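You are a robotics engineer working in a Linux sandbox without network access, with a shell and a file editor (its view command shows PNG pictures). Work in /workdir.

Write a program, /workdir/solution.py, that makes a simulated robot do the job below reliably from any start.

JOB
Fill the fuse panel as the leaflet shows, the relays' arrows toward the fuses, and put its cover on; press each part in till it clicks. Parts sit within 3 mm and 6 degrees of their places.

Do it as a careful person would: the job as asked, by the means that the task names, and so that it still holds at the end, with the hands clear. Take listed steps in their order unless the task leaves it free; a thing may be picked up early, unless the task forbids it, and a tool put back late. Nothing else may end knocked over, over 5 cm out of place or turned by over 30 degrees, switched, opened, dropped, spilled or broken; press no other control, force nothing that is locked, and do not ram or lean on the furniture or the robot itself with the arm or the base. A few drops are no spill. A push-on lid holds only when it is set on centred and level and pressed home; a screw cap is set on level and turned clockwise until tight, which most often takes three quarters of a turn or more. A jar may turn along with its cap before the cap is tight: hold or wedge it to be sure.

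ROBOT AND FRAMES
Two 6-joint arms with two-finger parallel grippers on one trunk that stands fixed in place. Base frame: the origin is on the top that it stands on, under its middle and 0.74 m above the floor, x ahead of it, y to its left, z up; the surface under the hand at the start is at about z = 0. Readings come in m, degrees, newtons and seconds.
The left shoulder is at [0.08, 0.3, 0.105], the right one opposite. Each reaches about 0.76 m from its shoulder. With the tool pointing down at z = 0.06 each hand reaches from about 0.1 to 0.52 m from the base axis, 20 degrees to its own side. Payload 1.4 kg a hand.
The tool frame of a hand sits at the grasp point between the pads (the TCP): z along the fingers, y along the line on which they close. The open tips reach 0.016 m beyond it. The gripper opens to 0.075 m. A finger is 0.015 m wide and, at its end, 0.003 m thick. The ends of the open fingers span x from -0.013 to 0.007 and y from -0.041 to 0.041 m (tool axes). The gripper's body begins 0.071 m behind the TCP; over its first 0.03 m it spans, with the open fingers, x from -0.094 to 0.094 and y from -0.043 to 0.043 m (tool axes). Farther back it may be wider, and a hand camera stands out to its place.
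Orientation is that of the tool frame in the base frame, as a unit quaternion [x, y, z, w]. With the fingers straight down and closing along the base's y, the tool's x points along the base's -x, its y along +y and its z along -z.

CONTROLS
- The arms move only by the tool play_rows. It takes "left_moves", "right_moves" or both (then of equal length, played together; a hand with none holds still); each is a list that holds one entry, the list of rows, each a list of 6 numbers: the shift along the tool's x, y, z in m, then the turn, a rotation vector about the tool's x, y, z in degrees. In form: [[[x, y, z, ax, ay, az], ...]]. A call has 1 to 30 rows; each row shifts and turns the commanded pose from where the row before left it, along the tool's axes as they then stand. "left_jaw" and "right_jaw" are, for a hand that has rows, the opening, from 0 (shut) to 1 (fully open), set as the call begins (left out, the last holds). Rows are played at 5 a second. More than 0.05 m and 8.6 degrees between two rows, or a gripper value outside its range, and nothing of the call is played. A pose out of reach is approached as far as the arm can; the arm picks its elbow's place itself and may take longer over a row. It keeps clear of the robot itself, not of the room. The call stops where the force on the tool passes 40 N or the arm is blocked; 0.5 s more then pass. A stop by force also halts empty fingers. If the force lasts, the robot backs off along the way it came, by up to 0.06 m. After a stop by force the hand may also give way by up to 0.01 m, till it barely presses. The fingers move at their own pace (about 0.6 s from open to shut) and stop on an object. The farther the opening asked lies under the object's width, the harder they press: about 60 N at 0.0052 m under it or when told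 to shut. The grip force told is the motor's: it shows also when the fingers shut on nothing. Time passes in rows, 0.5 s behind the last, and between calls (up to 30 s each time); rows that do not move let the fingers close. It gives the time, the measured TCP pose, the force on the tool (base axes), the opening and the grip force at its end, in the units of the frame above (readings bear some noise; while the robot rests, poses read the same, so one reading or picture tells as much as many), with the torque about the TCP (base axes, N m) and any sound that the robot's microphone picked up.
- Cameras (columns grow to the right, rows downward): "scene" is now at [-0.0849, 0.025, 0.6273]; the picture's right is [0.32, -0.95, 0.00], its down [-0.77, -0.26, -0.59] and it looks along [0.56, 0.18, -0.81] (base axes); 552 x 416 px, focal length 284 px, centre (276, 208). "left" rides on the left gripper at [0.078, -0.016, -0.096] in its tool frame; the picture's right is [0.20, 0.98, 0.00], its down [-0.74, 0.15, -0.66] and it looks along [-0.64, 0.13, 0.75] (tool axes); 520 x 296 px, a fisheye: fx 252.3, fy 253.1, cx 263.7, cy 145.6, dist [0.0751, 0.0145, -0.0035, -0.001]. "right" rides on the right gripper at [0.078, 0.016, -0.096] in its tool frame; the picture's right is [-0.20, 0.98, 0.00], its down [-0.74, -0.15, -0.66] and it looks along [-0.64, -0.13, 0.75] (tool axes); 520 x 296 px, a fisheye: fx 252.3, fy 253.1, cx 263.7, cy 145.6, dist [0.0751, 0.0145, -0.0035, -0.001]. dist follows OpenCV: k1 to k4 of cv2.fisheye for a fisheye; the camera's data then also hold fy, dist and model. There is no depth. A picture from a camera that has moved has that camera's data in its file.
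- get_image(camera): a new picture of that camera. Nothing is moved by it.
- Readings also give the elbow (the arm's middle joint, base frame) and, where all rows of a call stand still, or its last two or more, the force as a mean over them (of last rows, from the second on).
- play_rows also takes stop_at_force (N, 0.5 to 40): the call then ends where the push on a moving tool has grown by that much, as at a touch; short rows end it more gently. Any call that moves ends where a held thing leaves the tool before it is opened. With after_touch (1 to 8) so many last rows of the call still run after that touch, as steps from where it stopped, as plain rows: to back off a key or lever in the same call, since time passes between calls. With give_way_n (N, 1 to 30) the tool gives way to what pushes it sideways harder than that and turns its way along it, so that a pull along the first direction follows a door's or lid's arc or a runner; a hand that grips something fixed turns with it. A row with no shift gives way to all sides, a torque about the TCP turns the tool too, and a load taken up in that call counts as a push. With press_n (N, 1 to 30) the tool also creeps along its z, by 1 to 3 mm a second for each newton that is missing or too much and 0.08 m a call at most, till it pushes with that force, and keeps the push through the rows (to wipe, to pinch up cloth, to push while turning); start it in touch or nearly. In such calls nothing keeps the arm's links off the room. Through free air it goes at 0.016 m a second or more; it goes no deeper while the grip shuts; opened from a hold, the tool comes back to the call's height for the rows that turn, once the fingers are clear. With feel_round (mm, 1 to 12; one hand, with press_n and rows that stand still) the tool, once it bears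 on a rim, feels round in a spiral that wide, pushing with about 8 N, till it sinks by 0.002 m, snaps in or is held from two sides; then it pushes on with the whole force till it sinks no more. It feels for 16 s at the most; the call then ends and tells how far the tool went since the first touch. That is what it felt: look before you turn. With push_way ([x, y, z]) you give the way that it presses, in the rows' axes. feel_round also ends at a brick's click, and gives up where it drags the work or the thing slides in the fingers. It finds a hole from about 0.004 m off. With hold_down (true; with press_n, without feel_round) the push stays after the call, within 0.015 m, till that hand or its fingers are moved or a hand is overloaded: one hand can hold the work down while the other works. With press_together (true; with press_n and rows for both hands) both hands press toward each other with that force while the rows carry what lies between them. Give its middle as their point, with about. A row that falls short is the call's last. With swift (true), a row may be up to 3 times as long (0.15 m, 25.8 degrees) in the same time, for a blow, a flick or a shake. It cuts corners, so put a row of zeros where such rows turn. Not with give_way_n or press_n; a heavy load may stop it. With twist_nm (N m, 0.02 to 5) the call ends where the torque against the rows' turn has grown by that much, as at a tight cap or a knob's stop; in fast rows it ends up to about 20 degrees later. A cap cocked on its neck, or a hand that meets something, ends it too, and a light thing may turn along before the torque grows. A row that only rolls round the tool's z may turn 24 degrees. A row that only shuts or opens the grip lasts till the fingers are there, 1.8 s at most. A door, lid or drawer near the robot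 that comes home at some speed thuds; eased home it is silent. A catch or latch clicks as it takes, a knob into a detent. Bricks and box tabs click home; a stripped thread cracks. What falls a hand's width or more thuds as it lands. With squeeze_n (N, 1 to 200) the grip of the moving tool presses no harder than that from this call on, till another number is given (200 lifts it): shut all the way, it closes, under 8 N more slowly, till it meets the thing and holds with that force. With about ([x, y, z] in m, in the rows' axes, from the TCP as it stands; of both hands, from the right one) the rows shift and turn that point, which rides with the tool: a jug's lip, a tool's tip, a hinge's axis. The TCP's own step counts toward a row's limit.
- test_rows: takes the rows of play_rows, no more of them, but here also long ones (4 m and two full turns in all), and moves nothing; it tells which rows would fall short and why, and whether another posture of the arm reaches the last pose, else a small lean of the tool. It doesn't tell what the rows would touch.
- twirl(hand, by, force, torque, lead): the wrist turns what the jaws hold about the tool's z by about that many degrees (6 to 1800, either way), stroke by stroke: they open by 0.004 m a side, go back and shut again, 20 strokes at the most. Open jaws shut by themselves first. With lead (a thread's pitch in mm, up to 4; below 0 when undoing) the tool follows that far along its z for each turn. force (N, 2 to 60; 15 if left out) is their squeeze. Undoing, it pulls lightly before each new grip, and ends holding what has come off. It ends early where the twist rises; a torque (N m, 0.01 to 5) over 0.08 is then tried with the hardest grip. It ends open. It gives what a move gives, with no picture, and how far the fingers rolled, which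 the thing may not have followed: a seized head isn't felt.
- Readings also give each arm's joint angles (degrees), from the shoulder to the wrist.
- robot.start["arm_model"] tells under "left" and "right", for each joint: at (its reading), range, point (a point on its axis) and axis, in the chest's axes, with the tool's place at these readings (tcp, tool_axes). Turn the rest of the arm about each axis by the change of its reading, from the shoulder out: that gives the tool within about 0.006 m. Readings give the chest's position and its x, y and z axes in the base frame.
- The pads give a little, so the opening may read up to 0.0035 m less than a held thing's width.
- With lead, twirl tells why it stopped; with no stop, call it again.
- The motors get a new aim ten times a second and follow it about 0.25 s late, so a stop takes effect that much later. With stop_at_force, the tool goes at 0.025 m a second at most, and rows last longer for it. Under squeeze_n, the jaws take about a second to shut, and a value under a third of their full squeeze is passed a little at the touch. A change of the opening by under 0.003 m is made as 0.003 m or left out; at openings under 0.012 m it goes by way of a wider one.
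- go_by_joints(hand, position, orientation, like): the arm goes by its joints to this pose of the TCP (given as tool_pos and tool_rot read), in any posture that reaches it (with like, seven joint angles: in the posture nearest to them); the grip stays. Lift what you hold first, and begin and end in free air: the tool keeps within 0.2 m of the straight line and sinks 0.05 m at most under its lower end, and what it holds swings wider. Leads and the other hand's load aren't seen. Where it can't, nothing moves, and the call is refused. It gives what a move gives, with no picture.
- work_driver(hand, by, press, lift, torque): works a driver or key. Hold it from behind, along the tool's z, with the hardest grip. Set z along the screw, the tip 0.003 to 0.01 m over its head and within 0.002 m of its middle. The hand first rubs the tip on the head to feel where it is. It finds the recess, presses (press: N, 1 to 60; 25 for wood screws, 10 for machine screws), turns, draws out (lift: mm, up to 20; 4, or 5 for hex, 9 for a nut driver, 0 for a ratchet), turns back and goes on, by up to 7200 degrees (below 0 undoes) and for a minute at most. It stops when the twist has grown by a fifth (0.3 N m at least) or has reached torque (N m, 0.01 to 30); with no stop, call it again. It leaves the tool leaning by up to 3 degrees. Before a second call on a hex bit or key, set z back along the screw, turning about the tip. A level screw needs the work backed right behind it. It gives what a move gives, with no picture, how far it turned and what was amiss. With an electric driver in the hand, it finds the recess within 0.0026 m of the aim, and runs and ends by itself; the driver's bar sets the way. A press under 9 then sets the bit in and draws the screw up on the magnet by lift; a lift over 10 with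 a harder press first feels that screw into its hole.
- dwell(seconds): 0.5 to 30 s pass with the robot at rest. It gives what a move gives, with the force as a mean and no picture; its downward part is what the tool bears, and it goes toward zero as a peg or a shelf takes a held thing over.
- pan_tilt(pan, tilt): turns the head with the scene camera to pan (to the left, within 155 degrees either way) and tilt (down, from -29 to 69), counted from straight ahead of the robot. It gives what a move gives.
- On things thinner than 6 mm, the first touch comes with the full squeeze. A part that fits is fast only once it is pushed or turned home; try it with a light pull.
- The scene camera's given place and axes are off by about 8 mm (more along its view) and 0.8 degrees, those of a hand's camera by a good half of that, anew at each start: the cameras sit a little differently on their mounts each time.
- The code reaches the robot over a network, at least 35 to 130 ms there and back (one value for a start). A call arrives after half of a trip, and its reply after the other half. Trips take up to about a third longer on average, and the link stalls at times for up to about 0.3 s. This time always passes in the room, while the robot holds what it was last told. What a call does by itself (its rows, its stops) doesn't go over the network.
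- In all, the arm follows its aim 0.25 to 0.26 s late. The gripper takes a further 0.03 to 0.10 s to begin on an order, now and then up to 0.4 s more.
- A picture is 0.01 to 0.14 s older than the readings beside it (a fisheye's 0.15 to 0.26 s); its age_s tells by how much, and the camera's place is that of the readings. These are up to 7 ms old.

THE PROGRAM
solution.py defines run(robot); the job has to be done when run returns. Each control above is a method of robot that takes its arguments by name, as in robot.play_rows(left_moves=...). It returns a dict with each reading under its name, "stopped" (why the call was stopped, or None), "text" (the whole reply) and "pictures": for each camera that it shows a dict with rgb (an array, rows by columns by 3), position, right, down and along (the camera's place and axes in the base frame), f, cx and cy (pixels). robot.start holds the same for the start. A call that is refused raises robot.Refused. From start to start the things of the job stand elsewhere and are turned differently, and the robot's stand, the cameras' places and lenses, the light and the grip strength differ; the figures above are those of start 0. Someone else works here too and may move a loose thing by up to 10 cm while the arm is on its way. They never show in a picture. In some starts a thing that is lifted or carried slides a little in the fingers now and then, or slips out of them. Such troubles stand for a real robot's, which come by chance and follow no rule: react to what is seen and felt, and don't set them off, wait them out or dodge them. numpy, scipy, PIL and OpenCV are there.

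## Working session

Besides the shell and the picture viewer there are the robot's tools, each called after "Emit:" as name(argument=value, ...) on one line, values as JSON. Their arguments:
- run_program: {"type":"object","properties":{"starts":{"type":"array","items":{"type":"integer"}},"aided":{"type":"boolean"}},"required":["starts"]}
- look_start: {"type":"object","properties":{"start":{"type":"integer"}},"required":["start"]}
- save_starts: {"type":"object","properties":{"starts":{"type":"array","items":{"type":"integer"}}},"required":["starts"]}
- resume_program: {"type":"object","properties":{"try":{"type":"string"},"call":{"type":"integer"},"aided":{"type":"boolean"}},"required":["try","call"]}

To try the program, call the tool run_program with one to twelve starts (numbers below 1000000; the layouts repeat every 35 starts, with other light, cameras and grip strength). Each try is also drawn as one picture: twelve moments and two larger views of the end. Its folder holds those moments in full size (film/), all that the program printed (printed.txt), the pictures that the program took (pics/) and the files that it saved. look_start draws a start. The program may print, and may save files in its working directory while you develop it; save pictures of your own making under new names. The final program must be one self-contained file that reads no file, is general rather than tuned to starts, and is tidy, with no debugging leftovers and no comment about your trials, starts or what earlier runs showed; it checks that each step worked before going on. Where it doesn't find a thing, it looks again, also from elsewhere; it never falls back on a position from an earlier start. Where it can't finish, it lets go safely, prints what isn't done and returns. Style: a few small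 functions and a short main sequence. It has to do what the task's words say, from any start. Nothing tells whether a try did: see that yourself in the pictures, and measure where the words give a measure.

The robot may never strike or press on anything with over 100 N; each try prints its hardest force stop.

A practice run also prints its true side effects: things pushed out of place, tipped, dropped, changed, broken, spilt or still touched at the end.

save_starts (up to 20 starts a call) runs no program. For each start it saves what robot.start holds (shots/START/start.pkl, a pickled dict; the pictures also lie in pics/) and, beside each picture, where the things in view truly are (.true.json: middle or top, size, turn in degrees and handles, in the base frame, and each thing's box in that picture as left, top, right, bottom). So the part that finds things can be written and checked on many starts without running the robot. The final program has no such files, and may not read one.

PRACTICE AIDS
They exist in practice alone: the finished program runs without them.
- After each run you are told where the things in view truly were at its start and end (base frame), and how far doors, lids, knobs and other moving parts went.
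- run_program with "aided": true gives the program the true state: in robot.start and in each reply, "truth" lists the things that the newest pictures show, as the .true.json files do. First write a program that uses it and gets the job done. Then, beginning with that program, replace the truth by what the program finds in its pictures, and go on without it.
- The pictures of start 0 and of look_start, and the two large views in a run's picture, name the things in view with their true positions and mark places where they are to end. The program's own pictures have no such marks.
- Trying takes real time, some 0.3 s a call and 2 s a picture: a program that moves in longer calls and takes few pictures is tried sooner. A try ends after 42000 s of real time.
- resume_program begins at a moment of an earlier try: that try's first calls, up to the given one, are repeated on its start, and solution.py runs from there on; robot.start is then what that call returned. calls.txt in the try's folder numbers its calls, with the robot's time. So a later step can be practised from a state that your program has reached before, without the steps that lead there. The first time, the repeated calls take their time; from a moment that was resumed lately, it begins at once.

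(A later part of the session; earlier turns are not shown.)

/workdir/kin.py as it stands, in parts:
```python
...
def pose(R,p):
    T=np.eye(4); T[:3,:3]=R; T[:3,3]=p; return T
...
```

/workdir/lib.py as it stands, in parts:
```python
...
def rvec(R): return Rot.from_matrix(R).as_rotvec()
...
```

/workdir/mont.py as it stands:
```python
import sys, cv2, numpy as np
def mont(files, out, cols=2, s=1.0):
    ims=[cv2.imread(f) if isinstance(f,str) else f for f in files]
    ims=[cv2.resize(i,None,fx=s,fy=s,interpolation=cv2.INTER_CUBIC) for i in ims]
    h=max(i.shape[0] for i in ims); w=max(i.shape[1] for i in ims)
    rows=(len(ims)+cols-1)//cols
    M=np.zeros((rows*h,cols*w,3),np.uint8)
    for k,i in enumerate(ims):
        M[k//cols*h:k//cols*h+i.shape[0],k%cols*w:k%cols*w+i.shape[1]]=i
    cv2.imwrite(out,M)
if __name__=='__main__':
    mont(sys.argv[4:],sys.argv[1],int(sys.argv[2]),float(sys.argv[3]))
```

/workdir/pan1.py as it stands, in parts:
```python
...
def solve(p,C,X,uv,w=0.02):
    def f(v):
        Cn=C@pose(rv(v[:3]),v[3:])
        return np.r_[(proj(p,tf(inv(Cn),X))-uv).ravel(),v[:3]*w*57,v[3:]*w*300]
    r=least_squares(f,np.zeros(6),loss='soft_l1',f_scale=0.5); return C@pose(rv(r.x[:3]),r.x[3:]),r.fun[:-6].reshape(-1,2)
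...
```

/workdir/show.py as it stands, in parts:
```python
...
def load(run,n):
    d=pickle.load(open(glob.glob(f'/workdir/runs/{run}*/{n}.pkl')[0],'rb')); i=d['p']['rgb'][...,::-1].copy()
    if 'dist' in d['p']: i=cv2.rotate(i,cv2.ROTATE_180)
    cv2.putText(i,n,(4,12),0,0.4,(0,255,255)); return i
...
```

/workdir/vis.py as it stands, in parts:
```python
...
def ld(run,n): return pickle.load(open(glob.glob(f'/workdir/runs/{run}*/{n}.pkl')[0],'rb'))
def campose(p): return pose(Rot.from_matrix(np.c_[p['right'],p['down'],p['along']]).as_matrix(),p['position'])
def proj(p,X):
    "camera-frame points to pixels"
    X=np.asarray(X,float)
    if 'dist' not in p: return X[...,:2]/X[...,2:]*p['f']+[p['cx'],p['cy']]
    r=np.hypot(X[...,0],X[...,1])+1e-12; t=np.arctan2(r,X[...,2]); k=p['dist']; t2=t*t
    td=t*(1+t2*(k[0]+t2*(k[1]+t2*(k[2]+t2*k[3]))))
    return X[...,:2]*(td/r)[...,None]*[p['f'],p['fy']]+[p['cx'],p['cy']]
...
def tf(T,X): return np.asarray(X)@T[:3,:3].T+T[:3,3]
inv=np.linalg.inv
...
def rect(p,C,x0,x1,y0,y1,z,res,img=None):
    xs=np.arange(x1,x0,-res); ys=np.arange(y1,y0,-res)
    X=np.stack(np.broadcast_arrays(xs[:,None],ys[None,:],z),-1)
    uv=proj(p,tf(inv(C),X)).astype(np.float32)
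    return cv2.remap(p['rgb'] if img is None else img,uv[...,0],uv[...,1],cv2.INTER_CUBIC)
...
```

View /workdir/v/a.png

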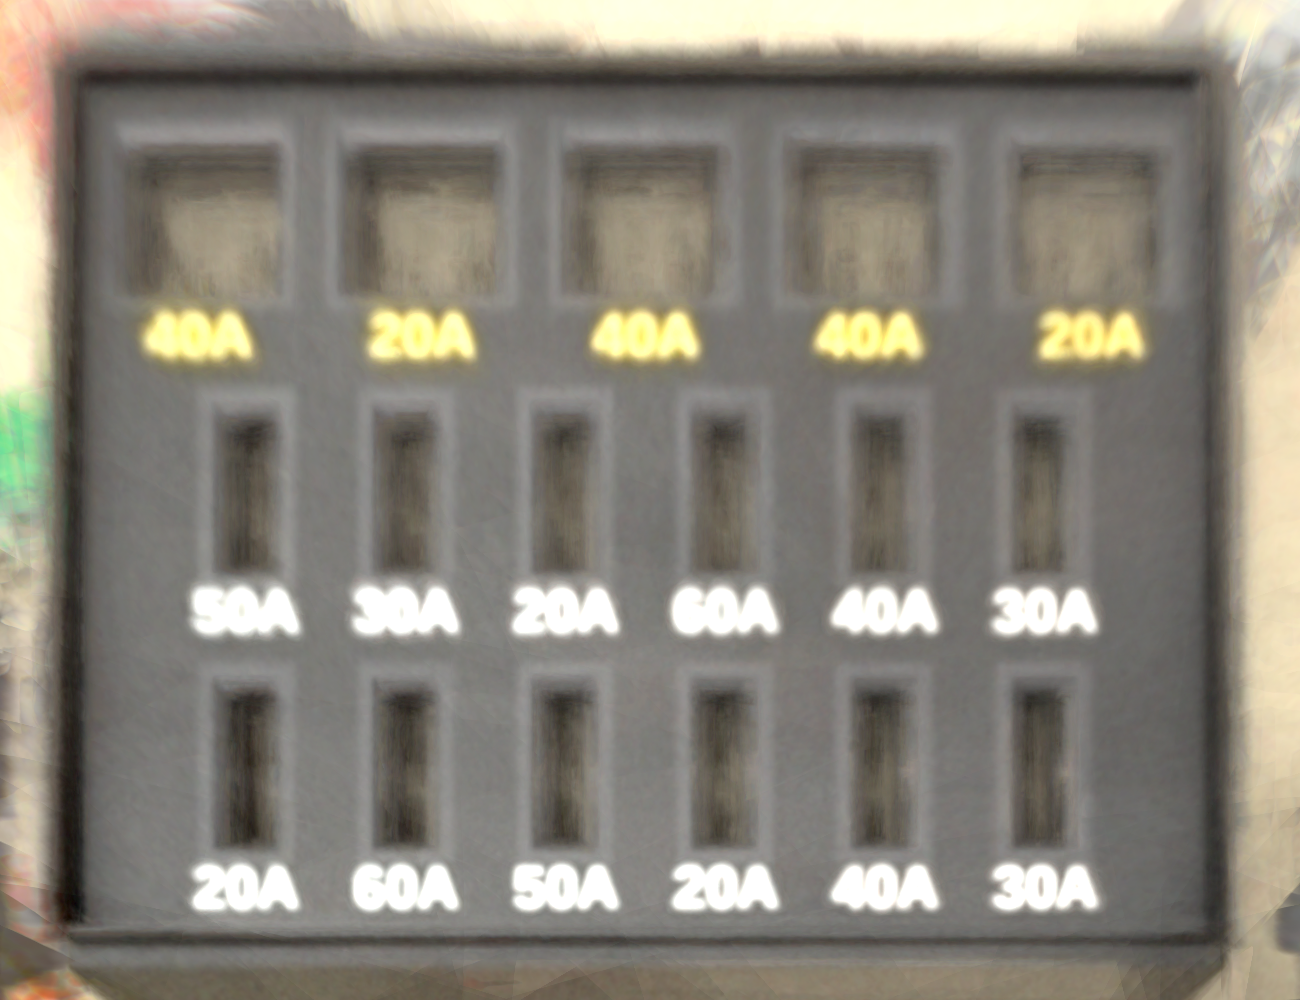

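```bash
cd /workdir; cat > pan3.py <<'E'
from pan1 import *
O,L,T=pickle.load(open('cal1.pkl','rb'))
# finish the structure fit, alternating
def model(v): return np.array([(v[1],v[3]+v[0]*(2-i)) for i in range(5)]+[(x,0.030*(2.5-i)) for x in (-0.021,v[2]) for i in range(6)])
from scipy.sparse import lil_matrix
S=O[::2]
for o in O:
    o['C'][:3,3]*=30/32
def f(v):
    M=model(v); r=[]
    for j,o in enumerate(S):
        u=v[4+6*j:10+6*j]; r.append((proj(o['d']['p'],tf(inv(o['C']@pose(rv(u[:3]),u[3:])),np.c_[M[o['idx']],np.zeros(len(o['idx']))]))-o['uv']).ravel())
    return np.concatenate(r)
v=np.r_[0.042,0.03,-0.073,0,np.zeros(6*len(S))]
n=[2*len(o['idx']) for o in S]; st=np.r_[0,np.cumsum(n)]
for it in range(6):
    r=f(v); J=np.zeros((len(r),len(v)))
    for k in range(4):
        w=v.copy(); w[k]+=1e-6; J[:,k]=(f(w)-r)/1e-6
    for k in range(6):
        w=v.copy(); w[4+k::6]+=1e-6; dd=(f(w)-r)/1e-6
        for j in range(len(S)): J[st[j]:st[j+1],4+6*j+k]=dd[st[j]:st[j+1]]
    W=1/np.sqrt(1+(r/0.15)**2)
    v-=np.linalg.lstsq(J*W[:,None],r*W,rcond=None)[0]
print(v[:4]*1000,np.abs(f(v)).mean())
L=model(v)
for o in O: o['C'],e=solve(o['d']['p'],o['C'],np.c_[L[o['idx']],np.zeros(len(o['idx']))],o['uv'],0.001); o['e']=np.abs(e).mean()
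print(np.mean([o['e'] for o in O]))
pickle.dump((O,L,T),open('cal2.pkl','wb'))
E
python3 pan3.py; cat > pan4.py <<'E'
from pan1 import *
O,L,T=pickle.load(open('cal2.pkl','rb'))
AM=pickle.load(open('shots/0/start.pkl','rb'))['arm_model']
K={h[0]:Kin(AM[h],np.array([0,0,0.105])) for h in AM}
for o in O:
    k=K[o['h']]; d=o['d']; o['Cr']=campose(d['p'])
    o['M']=inv(d['T'])@o['Cr']
for run in ('007_start3/','007_start32/'):
  for h in 'lr':
    Ms=np.array([o['M'] for o in O if o['run']==run and o['h']==h]); M=pose(Rot.from_matrix(Ms[:,:3,:3]).mean().as_matrix(),Ms[:,:3,3].mean(0))
    print(run,h,M[:3,3]*1000,Ms[:,:3,3].std(0)*1000,np.degrees(np.std([rvec(M[:3,:3].T@m[:3,:3]) for m in Ms],0)))
    dq=[]
    for o in O:
        if o['run']==run and o['h']==h:
            o['M']=M; k=K[h]; d=o['d']; o['q']=k.ik(d['T'],d['q']); o['qc']=k.ik(d['cmd'],d['q']); dq.append(o['q']-d['q'])
            Tt,P,A=k.fk(o['q'],True)
            # gravity torques, unit masses at elbow, wrist and hand
            pts=[(P[2],1.2,2),(P[3],1.0,3),(tf(Tt,[0,0,-0.1]),1.0,6)]
            o['g']=np.array([sum(m*np.cross(x-P[j],[0,0,-9.8])@A[j] for x,m,n in pts if j<n) for j in range(6)])
    print(' ik-read',np.degrees(np.mean(dq,0)),np.degrees(np.std(dq,0)))
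    print(' q-qc mean',np.degrees(np.mean([o['q']-o['qc'] for o in O if o['run']==run and o['h']==h],0)).round(2),'abs',np.degrees(np.median([abs(o['q']-o['qc']) for o in O if o['run']==run and o['h']==h],0)).round(2))
def fit(run,use):
    S=[o for o in O if o['run']==run]
    def res(v):
        P=pose(rv([0,0,v[3]]),v[:3]); r=[]
        for o in S:
            a=v[5:35] if o['h']=='l' else v[35:65]
            q=o['q']+a[:6]+a[12:18]*o['g']*use[0]+a[18:24]*np.tanh((o['qc']-o['q'])/0.003)*use[1]+a[24:30]*(o['q']-K[o['h']].at)*use[2]
            C=K[o['h']].fk(q)@o['M']@pose(rv(a[6:9]),a[9:12])
            Cm=o['C'].copy(); Cm[:3,3]*=1+v[4]; Cm=P@Cm
            X=[0,-0.02,0.13]
            r.append(np.r_[(tf(C,X)-tf(Cm,X))*1000,np.degrees(rvec(C[:3,:3]@Cm[:3,:3].T))*2])
        return np.array(r)
    sig=np.r_[np.ones(4),0.05,np.tile(np.r_[[0.03]*6,[0.01]*3,[0.004]*3,[0.01]*6,[0.01]*6,[0.02]*6],2)]
    v0=np.r_[0.332,-0.01,0.04,np.zeros(62)]
    r=least_squares(lambda v:np.r_[res(v).ravel(),(v-v0)/sig*0.5],v0,max_nfev=6,x_scale=sig*0+0.01); v=r.x
    print(run,use,'panel',v[:5].round(4),'rms',np.sqrt((res(v)**2).mean(0)).round(2))
    if use[1]:
      for a in (v[5:35],v[35:]):
        print('  off',np.degrees(a[:6]).round(2),'cam',np.degrees(a[6:9]).round(2),(a[9:12]*1000).round(1),'\n  sag',np.degrees(a[12:18]).round(2),'lash',np.degrees(a[18:24]).round(2),'gain',a[24:30].round(3))
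for run in ('007_start3/','007_start32/'):
    for use in ((0,0,0),(1,0,0),(1,1,0),(1,1,1)): fit(run,use)
E
time python3 pan4.py
```

```text
[ 41.9746  30.3125 -72.9429   0.089 ] 0.044612105051627535
0.0488620422205172
007_start3/ l [ 78.2611 -17.1603 -96.5214] [0.2034 0.1513 0.1739] [0.0496 0.046  0.0521]
 ik-read [ 0.0089  0.     -0.0233  0.0191  0.0118  0.0099] [0.0384 0.0684 0.0986 0.0839 0.0511 0.0578]
 q-qc mean [ 0.01 -0.04  0.26 -0.03  0.03 -0.03] abs [0.22 1.09 0.71 0.64 0.68 0.59]
007_start3/ r [ 78.0947  16.2006 -95.8238] [0.1849 0.1557 0.2063] [0.0518 0.0573 0.0461]
 ik-read [-0.0132  0.0076  0.0138 -0.0289 -0.01    0.0026] [0.0392 0.0621 0.0761 0.0743 0.0562 0.0613]
 q-qc mean [ 0.03 -0.03  0.17  0.1   0.06  0.1 ] abs [0.3  0.96 0.78 0.63 0.61 0.66]
007_start32/ l [ 78.2372 -17.1638 -96.5902] [0.1533 0.1617 0.1387] [0.053  0.0564 0.0474]
 ik-read [ 0.0152 -0.0002 -0.0101 -0.0175  0.0072  0.0081] [0.0432 0.0489 0.0436 0.0593 0.0493 0.0675]
 q-qc mean [-0.03  0.1  -0.04  0.19  0.03 -0.11] abs [0.28 1.05 0.77 0.72 0.73 0.72]
007_start32/ r [ 78.1414  16.2049 -95.8346] [0.1671 0.1801 0.1768] [0.0614 0.0744 0.0504]
 ik-read [-0.0062 -0.0003  0.0119 -0.0141 -0.012  -0.0012] [0.0408 0.0577 0.066  0.0685 0.0612 0.0634]
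 q-qc mean [-0.06  0.02  0.09  0.    0.04 -0.01] abs [0.34 1.02 0.92 0.71 0.65 0.49]
007_start3/ (0, 0, 0) panel [ 0.325  -0.0096  0.0412 -0.0301  0.0039] rms [0.77 0.66 0.53 0.44 0.49 0.42]
007_start3/ (1, 0, 0) panel [ 0.3267 -0.0091  0.0405 -0.0288  0.0043] rms [0.67 0.62 0.5  0.33 0.35 0.37]
007_start3/ (1, 1, 0) panel [ 0.3272 -0.0087  0.0412 -0.0271  0.0036] rms [0.38 0.4  0.42 0.3  0.32 0.21]
  off [ 1.35 -0.14 -1.   -1.3  -0.33 -1.1 ] cam [-0.29  0.48  0.5 ] [ 1.3 -2.   3.3] 
  sag [0.   0.04 0.16 0.29 0.1  0.23] lash [-0.15 -0.01  0.02 -0.02 -0.04 -0.09] gain [ 0.  0. -0. -0. -0. -0.]
  off [-1.37  0.27 -1.32  2.27  0.84 -2.47] cam [ 0.1  -0.11 -0.42] [-0.7 -0.5  0.1] 
  sag [-0.   -0.    0.29  0.35  0.19 -0.06] lash [-0.17 -0.08  0.   -0.01 -0.08 -0.08] gain [0. 0. 0. 0. 0. 0.]
007_start3/ (1, 1, 1) panel [ 0.3273 -0.0091  0.0411 -0.028   0.0064] rms [0.37 0.36 0.41 0.28 0.28 0.21]
  off [ 1.31  0.03 -1.22 -1.29 -0.35 -1.09] cam [-0.21  0.51  0.52] [ 1.4 -2.1  2.8] 
  sag [-0.    0.03  0.18  0.33  0.39  0.16] lash [-0.16 -0.01  0.03 -0.02 -0.04 -0.08] gain [ 0.001  0.003  0.001  0.     0.004 -0.001]
  off [-1.67  0.68 -1.18  2.28  0.86 -2.46] cam [ 0.26 -0.16 -0.46] [-0.8 -0.8 -0.4] 
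  sag [ 0.   -0.06  0.25  0.5   0.74 -0.11] lash [-0.19 -0.08  0.01 -0.   -0.1  -0.08] gain [ 0.006  0.012  0.003  0.002  0.01  -0.   ]
007_start32/ (0, 0, 0) panel [0.3249 0.0054 0.0417 0.0157 0.0021] rms [0.77 0.65 0.63 0.4  0.47 0.45]
007_start32/ (1, 0, 0) panel [0.326  0.0053 0.0418 0.016  0.002 ] rms [0.69 0.6  0.61 0.34 0.39 0.39]
007_start32/ (1, 1, 0) panel [0.3263 0.0057 0.0432 0.0174 0.0006] rms [0.37 0.41 0.57 0.31 0.35 0.24]
  off [-0.99 -0.17 -0.82  2.25  0.74 -2.4 ] cam [-0.51 -0.24 -0.17] [ 5.6  3.  -6.8] 
  sag [ 0.    0.05  0.15  0.27 -0.16  0.32] lash [-0.15 -0.08 -0.02 -0.06 -0.08 -0.09] gain [-0.  0.  0.  0. -0.  0.]
  off [ 0.38  0.04 -1.29  0.18 -1.18  0.98] cam [-0.55 -0.05  0.03] [ 0.8 -4.5 -1.3] 
  sag [-0.    0.03  0.18  0.31  0.13  0.13] lash [-0.16 -0.05  0.02  0.01 -0.08 -0.08] gain [0. 0. 0. 0. 0. 0.]
007_start32/ (1, 1, 1) panel [0.3258 0.0054 0.0425 0.0164 0.0007] rms [0.37 0.34 0.54 0.3  0.3  0.25]
  off [-1.    0.67 -1.04  1.99  0.7  -2.37] cam [-0.35 -0.19 -0.13] [ 5.6  3.  -7.1] 
  sag [-0.   -0.06  0.24  0.42  0.38  0.19] lash [-0.16 -0.07 -0.01 -0.05 -0.1  -0.08] gain [ 0.002  0.012 -0.002  0.002  0.008 -0.001]
  off [ 0.14  0.31 -1.02 -0.15 -1.13  1.08] cam [-0.38 -0.11  0.01] [ 0.7 -4.7 -1.4] 
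  sag [-0.   -0.02  0.21  0.46  0.68  0.09] lash [-0.17 -0.05  0.02  0.02 -0.12 -0.07] gain [ 0.006  0.006 -0.004 -0.003  0.012 -0.   ]
real	0m26.283s
user	0m29.615s
sys	0m0.103s
```

```bash
cd /workdir; python3 - <<'E'
from vis import *
from mont import mont
def plane(p,M,o,u,v,ur,vr,res=0.0002):
    us=np.arange(*ur,res); vs=np.arange(*vr,res)
    X=np.array(o)+us[None,:,None]*np.array(u)+vs[:,None,None]*np.array(v)
    uv=proj(p,tf(inv(M),X)).astype(np.float32)
    i=cv2.remap(p['rgb'],uv[...,0],uv[...,1],cv2.INTER_CUBIC); i=((i/255.)**0.55*255).astype(np.uint8)[...,::-1].copy()
    for a in np.arange(-0.1,0.1,0.01):
        c=(0,0,255) if abs(a)<1e-6 else (255,150,0)
        x=int(round((a-ur[0])/res)); y=int(round((a-vr[0])/res))
        if 0<=x<i.shape[1]: i[::4,x]=c
        if 0<=y<i.shape[0]: i[y,::4]=c
    return i
d=ld('006','r6'); p=d['p']; M=inv(d['T'])@campose(p)@pose(rv(np.radians([0.1,-0.11,-0.42])),[-0.0007,-0.0005,0])
a=plane(p,M,[0,-0.0375,0],[1,0,0],[0,0,1],(-0.1,0.02),(-0.08,0.025))
b=plane(p,M,[0,0.0375,0],[1,0,0],[0,0,1],(-0.1,0.02),(-0.08,0.025))
c=plane(p,M,[0.005,0,0],[0,1,0],[0,0,1],(-0.075,0.075),(-0.08,0.025))
mont([a,b,c],'v/a.png',3,0.85)
E
```

```text
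(no output)
```

View /workdir/v/a.png

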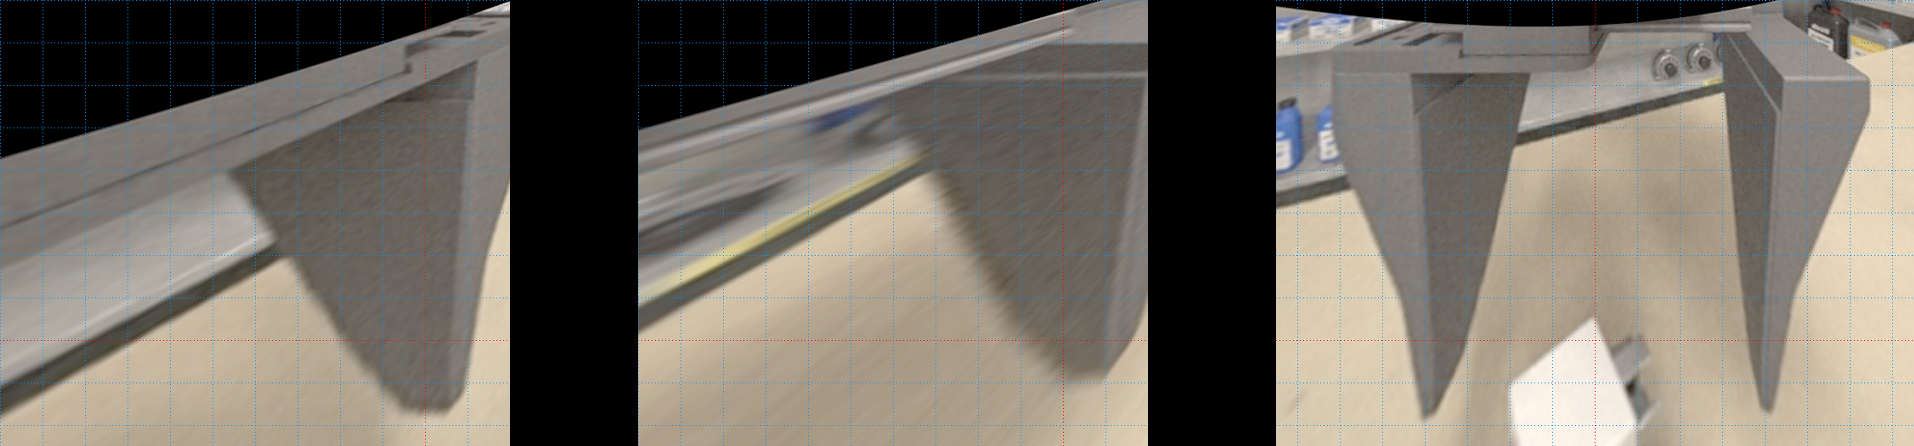

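```bash
cd /workdir; python3 - <<'E'
from pan1 import *
from mont import mont
O,L,T=pickle.load(open('cal2.pkl','rb'))
S=[o for o in O if o['C'][2,3]<0.16]
def avg(x0,x1,y0,y1,z,res,S):
    st=[]
    for o in S:
        p=o['d']['p']; g=p['rgb'].astype(np.float32).mean(-1)
        ref=np.median(rect(p,o['C'],-0.08,0.07,-0.1,0.1,0,0.002,g))
        im=rect(p,o['C'],x0,x1,y0,y1,z,res,g); im[im<=1]=np.nan; st.append(im/ref)
    return np.nanmedian(np.array(st),0)
m=avg(-0.095,0.095,-0.02,0.02,0,0.0001,S)
prof=m[:,int((0.02-0.015)/0.0001)-25:int((0.02-0.015)/0.0001)+25].mean(1); xs=0.095-np.arange(len(prof))*0.0001
def edges(prof,xs,th):
    g=np.gradient(cv2.GaussianBlur(prof.reshape(-1,1),(0,0),2).ravel())
    return [(round(xs[i]*1000,1),round(g[i]*1000)) for i in range(1,len(g)-1) if abs(g[i])>th and abs(g[i])>=abs(g[i-1]) and abs(g[i])>abs(g[i+1])]
print('x at fuse col',edges(prof,xs,0.004))
prof=m[:,150:250].mean(1); print('x at centre',edges(prof,xs,0.004))
for x in (0.053,0.002,-0.05):
    m=avg(x-0.008,x+0.008,-0.12,0.12,0,0.0001,S); prof=m.mean(0); print('y at',x,edges(prof,0.12-np.arange(len(prof))*0.0001,0.004))
# side views
ims=[]
for run,n,box in (('006','f1',(0,150,60,220)),('006','f3',(190,340,170,296)),('006','tray1',(0,130,40,200)),('006','p3',(280,480,0,130))):
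    i=ld(run,n)['p']['rgb'][box[2]:box[3],box[0]:box[1]][::-1,::-1,::-1]; ims.append(((i/255.)**0.5*255).astype(np.uint8))
mont(ims,'v/a.png',4,2.4)
print(len(S))
E
```

```text
x at fuse col [(np.float64(90.4), -8), (np.float64(89.0), -21), (np.float64(87.8), -14), (np.float64(85.2), -47), (np.float64(83.4), -29), (np.float64(81.8), -16), (np.float64(80.8), -25), (np.float64(77.3), 19), (np.float64(73.0), 6), (np.float64(71.7), 11), (np.float64(70.3), 7), (np.float64(67.5), -12), (np.float64(66.6), -11), (np.float64(38.1), 13), (np.float64(35.7), -8), (np.float64(20.9), 10), (np.float64(18.6), -9), (np.float64(16.2), -21), (np.float64(15.6), -21), (np.float64(13.3), -18), (np.float64(10.9), 10), (np.float64(9.6), 5), (np.float64(8.5), 8), (np.float64(-0.3), 5), (np.float64(-4.2), 5), (np.float64(-7.1), -6), (np.float64(-14.0), 31), (np.float64(-17.0), 98), (np.float64(-19.3), -10), (np.float64(-22.8), 30), (np.float64(-25.1), -138), (np.float64(-31.0), 14), (np.float64(-33.6), -21), (np.float64(-36.2), -37), (np.float64(-37.6), -9), (np.float64(-39.2), 9), (np.float64(-40.3), 14), (np.float64(-41.5), 6), (np.float64(-44.6), -5), (np.float64(-47.1), 4), (np.float64(-50.3), 9), (np.float64(-52.7), 6), (np.float64(-56.2), -9), (np.float64(-56.5), -9), (np.float64(-57.3), -6), (np.float64(-58.4), -5), (np.float64(-62.7), -6), (np.float64(-65.7), 50), (np.float64(-69.2), 119), (np.float64(-71.0), -19), (np.float64(-75.0), 43), (np.float64(-77.0), -161), (np.float64(-79.2), 8), (np.float64(-80.1), -15), (np.float64(-80.9), 19), (np.float64(-82.4), -67), (np.float64(-84.1), 59), (np.float64(-85.9), 8), (np.float64(-86.7), 11), (np.float64(-87.7), -27), (np.float64(-92.4), 5), (np.float64(-93.2), -6), (np.float64(-94.7), 5)]
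x at centre [(np.float64(91.3), -5), (np.float64(90.0), -6), (np.float64(87.9), -20), (np.float64(86.3), -26), (np.float64(84.8), -55), (np.float64(83.3), -27), (np.float64(82.2), -27), (np.float64(80.4), -24), (np.float64(77.3), 18), (np.float64(71.5), 11), (np.float64(70.5), 10), (np.float64(66.4), -30), (np.float64(65.3), -11), (np.float64(61.3), 11), (np.float64(60.1), 15), (np.float64(58.9), 7), (np.float64(57.9), 8), (np.float64(56.6), 7), (np.float64(53.5), 6), (np.float64(52.0), 4), (np.float64(39.2), -6), (np.float64(37.1), -5), (np.float64(34.8), 66), (np.float64(30.3), 15), (np.float64(26.9), -82), (np.float64(-18.6), 8), (np.float64(-24.2), -8), (np.float64(-69.8), 11), (np.float64(-71.6), -11), (np.float64(-74.7), 12), (np.float64(-76.9), -16), (np.float64(-78.8), 6), (np.float64(-79.9), -13), (np.float64(-80.8), 11), (np.float64(-82.4), -68), (np.float64(-84.1), 60), (np.float64(-85.8), 10), (np.float64(-86.7), 14), (np.float64(-87.6), -29), (np.float64(-94.6), 7)]
y at 0.053 [(np.float64(119.0), -6), (np.float64(116.5), -23), (np.float64(115.5), -24), (np.float64(113.0), -42), (np.float64(111.7), -34), (np.float64(110.3), -24), (np.float64(108.2), -22), (np.float64(105.8), 18), (np.float64(103.2), 10), (np.float64(98.0), -10), (np.float64(96.7), -9), (np.float64(93.9), 7), (np.float64(92.1), 15), (np.float64(90.9), 13), (np.float64(90.0), 9), (np.float64(87.3), 4), (np.float64(83.9), 4), (np.float64(69.1), 10), (np.float64(66.8), -11), (np.float64(61.2), 10), (np.float64(58.5), -17), (np.float64(56.5), -12), (np.float64(55.2), -10), (np.float64(54.1), -4), (np.float64(53.0), 7), (np.float64(51.4), 13), (np.float64(50.1), 13), (np.float64(48.3), 6), (np.float64(31.6), -5), (np.float64(31.0), -6), (np.float64(29.3), 6), (np.float64(28.5), 6), (np.float64(27.3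), 7), (np.float64(24.8), -10), (np.float64(19.1), 9), (np.float64(16.8), -16), (np.float64(15.5), -12), (np.float64(13.7), -6), (np.float64(12.1), 5), (np.float64(10.4), 14), (np.float64(8.1), 6), (np.float64(7.0), 6), (np.float64(-8.5), -5), (np.float64(-9.6), -5), (np.float64(-10.5), -7), (np.float64(-11.0), -5), (np.float64(-12.1), 6), (np.float64(-13.4), 9), (np.float64(-17.1), -10), (np.float64(-23.1), 11), (np.float64(-25.6), -19), (np.float64(-27.7), -11), (np.float64(-29.2), 5), (np.float64(-30.2), 12), (np.float64(-30.8), 9), (np.float64(-32.4), 6), (np.float64(-37.2), 5), (np.float64(-48.8), -5), (np.float64(-49.5), -4), (np.float64(-51.1), -6), (np.float64(-52.0), -8), (np.float64(-54.2), 12), (np.float64(-55.3), 7), (np.float64(-57.2), 6), (np.float64(-59.2), -9), (np.float64(-65.1), 11), (np.float64(-67.1), -21), (np.float64(-70.0), 7), (np.float64(-72.3), 4), (np.float64(-89.4), -5), (np.float64(-90.7), -4), (np.float64(-92.6), -12), (np.float64(-95.6), 13), (np.float64(-98.0), -5), (np.float64(-100.8), -11), (np.float64(-103.5), -9), (np.float64(-104.2), -10), (np.float64(-105.6), 8), (np.float64(-108.0), 35), (np.float64(-109.0), 24), (np.float64(-109.6), 22), (np.float64(-111.1), 39), (np.float64(-112.4), 35), (np.float64(-115.0), -5), (np.float64(-116.6), 6)]
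y at 0.002 [(np.float64(117.8), -9), (np.float64(116.6), -15), (np.float64(116.0), -15), (np.float64(114.2), -21), (np.float64(112.9), -32), (np.float64(111.7), -34), (np.float64(110.8), -36), (np.float64(109.5), -19), (np.float64(108.7), -16), (np.float64(105.6), 25), (np.float64(84.8), 12), (np.float64(82.4), -22), (np.float64(80.0), -17), (np.float64(78.7), -14), (np.float64(77.5), -10), (np.float64(75.3), 14), (np.float64(73.0), 5), (np.float64(71.8), 19), (np.float64(70.0), 15), (np.float64(69.2), 16), (np.float64(66.8), -14), (np.float64(54.7), 12), (np.float64(52.3), -23), (np.float64(50.9), -12), (np.float64(49.9), -12), (np.float64(48.4), -12), (np.float64(46.9), 14), (np.float64(46.2), 7), (np.float64(41.8), 19), (np.float64(39.0), 9), (np.float64(36.7), -11), (np.float64(24.9), 11), (np.float64(22.1), -27), (np.float64(20.1), -8), (np.float64(19.2), -7), (np.float64(16.9), 5), (np.float64(15.9), 7), (np.float64(12.6), 15), (np.float64(9.9), 6), (np.float64(9.0), 8), (np.float64(6.8), -12), (np.float64(-5.2), 12), (np.float64(-7.8), -27), (np.float64(-10.6), -7), (np.float64(-13.0), 4), (np.float64(-15.1), 4), (np.float64(-16.1), 5), (np.float64(-16.8), 9), (np.float64(-17.7), 12), (np.float64(-18.6), 10), (np.float64(-21.1), 8), (np.float64(-22.9), -12), (np.float64(-34.7), 10), (np.float64(-37.6), -24), (np.float64(-40.2), -7), (np.float64(-42.8), 4), (np.float64(-44.2), 6), (np.float64(-48.1), 16), (np.float64(-50.7), 7), (np.float64(-52.9), -11), (np.float64(-64.8), 11), (np.float64(-67.9), -24), (np.float64(-69.5), -6), (np.float64(-71.6), 5), (np.float64(-72.3), 7), (np.float64(-74.1), -5), (np.float64(-77.0), 17), (np.float64(-82.9), -11), (np.float64(-103.5), -14), (np.float64(-105.9), 11), (np.float64(-108.4), 41), (np.float64(-109.4), 35), (np.float64(-111.7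), 13), (np.float64(-113.5), 6), (np.float64(-114.8), 10), (np.float64(-115.9), 17), (np.float64(-117.6), 9), (np.float64(-119.2), 4)]
y at -0.05 [(np.float64(116.4), -7), (np.float64(113.1), -40), (np.float64(111.4), -45), (np.float64(109.2), -21), (np.float64(107.5), 15), (np.float64(105.8), 33), (np.float64(84.7), 12), (np.float64(82.3), -31), (np.float64(81.5), -16), (np.float64(79.7), -20), (np.float64(78.6), -22), (np.float64(77.4), -13), (np.float64(74.6), 24), (np.float64(72.1), 26), (np.float64(71.4), 23), (np.float64(69.3), 18), (np.float64(66.9), -13), (np.float64(54.7), 13), (np.float64(52.4), -33), (np.float64(50.4), -13), (np.float64(49.8), -15), (np.float64(48.8), -14), (np.float64(48.1), -11), (np.float64(47.2), -4), (np.float64(46.2), 14), (np.float64(44.7), 4), (np.float64(43.5), 15), (np.float64(42.2), 23), (np.float64(39.3), 18), (np.float64(37.0), -15), (np.float64(24.8), 14), (np.float64(22.3), -32), (np.float64(19.5), -13), (np.float64(18.1), -8), (np.float64(17.1), 11), (np.float64(16.3), 8), (np.float64(14.6), 12), (np.float64(13.2), 16), (np.float64(12.5), 17), (np.float64(9.1), 20), (np.float64(6.9), -14), (np.float64(-5.2), 13), (np.float64(-7.7), -42), (np.float64(-10.8), -13), (np.float64(-12.2), 9), (np.float64(-14.2), 9), (np.float64(-15.2), 9), (np.float64(-16.4), 10), (np.float64(-17.2), 11), (np.float64(-18.6), 13), (np.float64(-20.8), 19), (np.float64(-23.1), -13), (np.float64(-35.1), 12), (np.float64(-37.9), -36), (np.float64(-40.3), -10), (np.float64(-41.4), 9), (np.float64(-42.9), 5), (np.float64(-43.9), 5), (np.float64(-46.5), 13), (np.float64(-48.0), 19), (np.float64(-50.6), 11), (np.float64(-53.1), -12), (np.float64(-65.1), 12), (np.float64(-67.8), -37), (np.float64(-69.8), -12), (np.float64(-71.1), 9), (np.float64(-72.1), 7), (np.float64(-75.6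), 7), (np.float64(-76.3), 7), (np.float64(-77.3), 24), (np.float64(-79.4), -4), (np.float64(-80.6), 8), (np.float64(-83.0), -12), (np.float64(-103.3), -18), (np.float64(-104.0), -18), (np.float64(-106.4), 11), (np.float64(-108.3), 31), (np.float64(-109.6), 35), (np.float64(-111.7), 26), (np.float64(-114.1), 7), (np.float64(-115.5), 4)]
95
```

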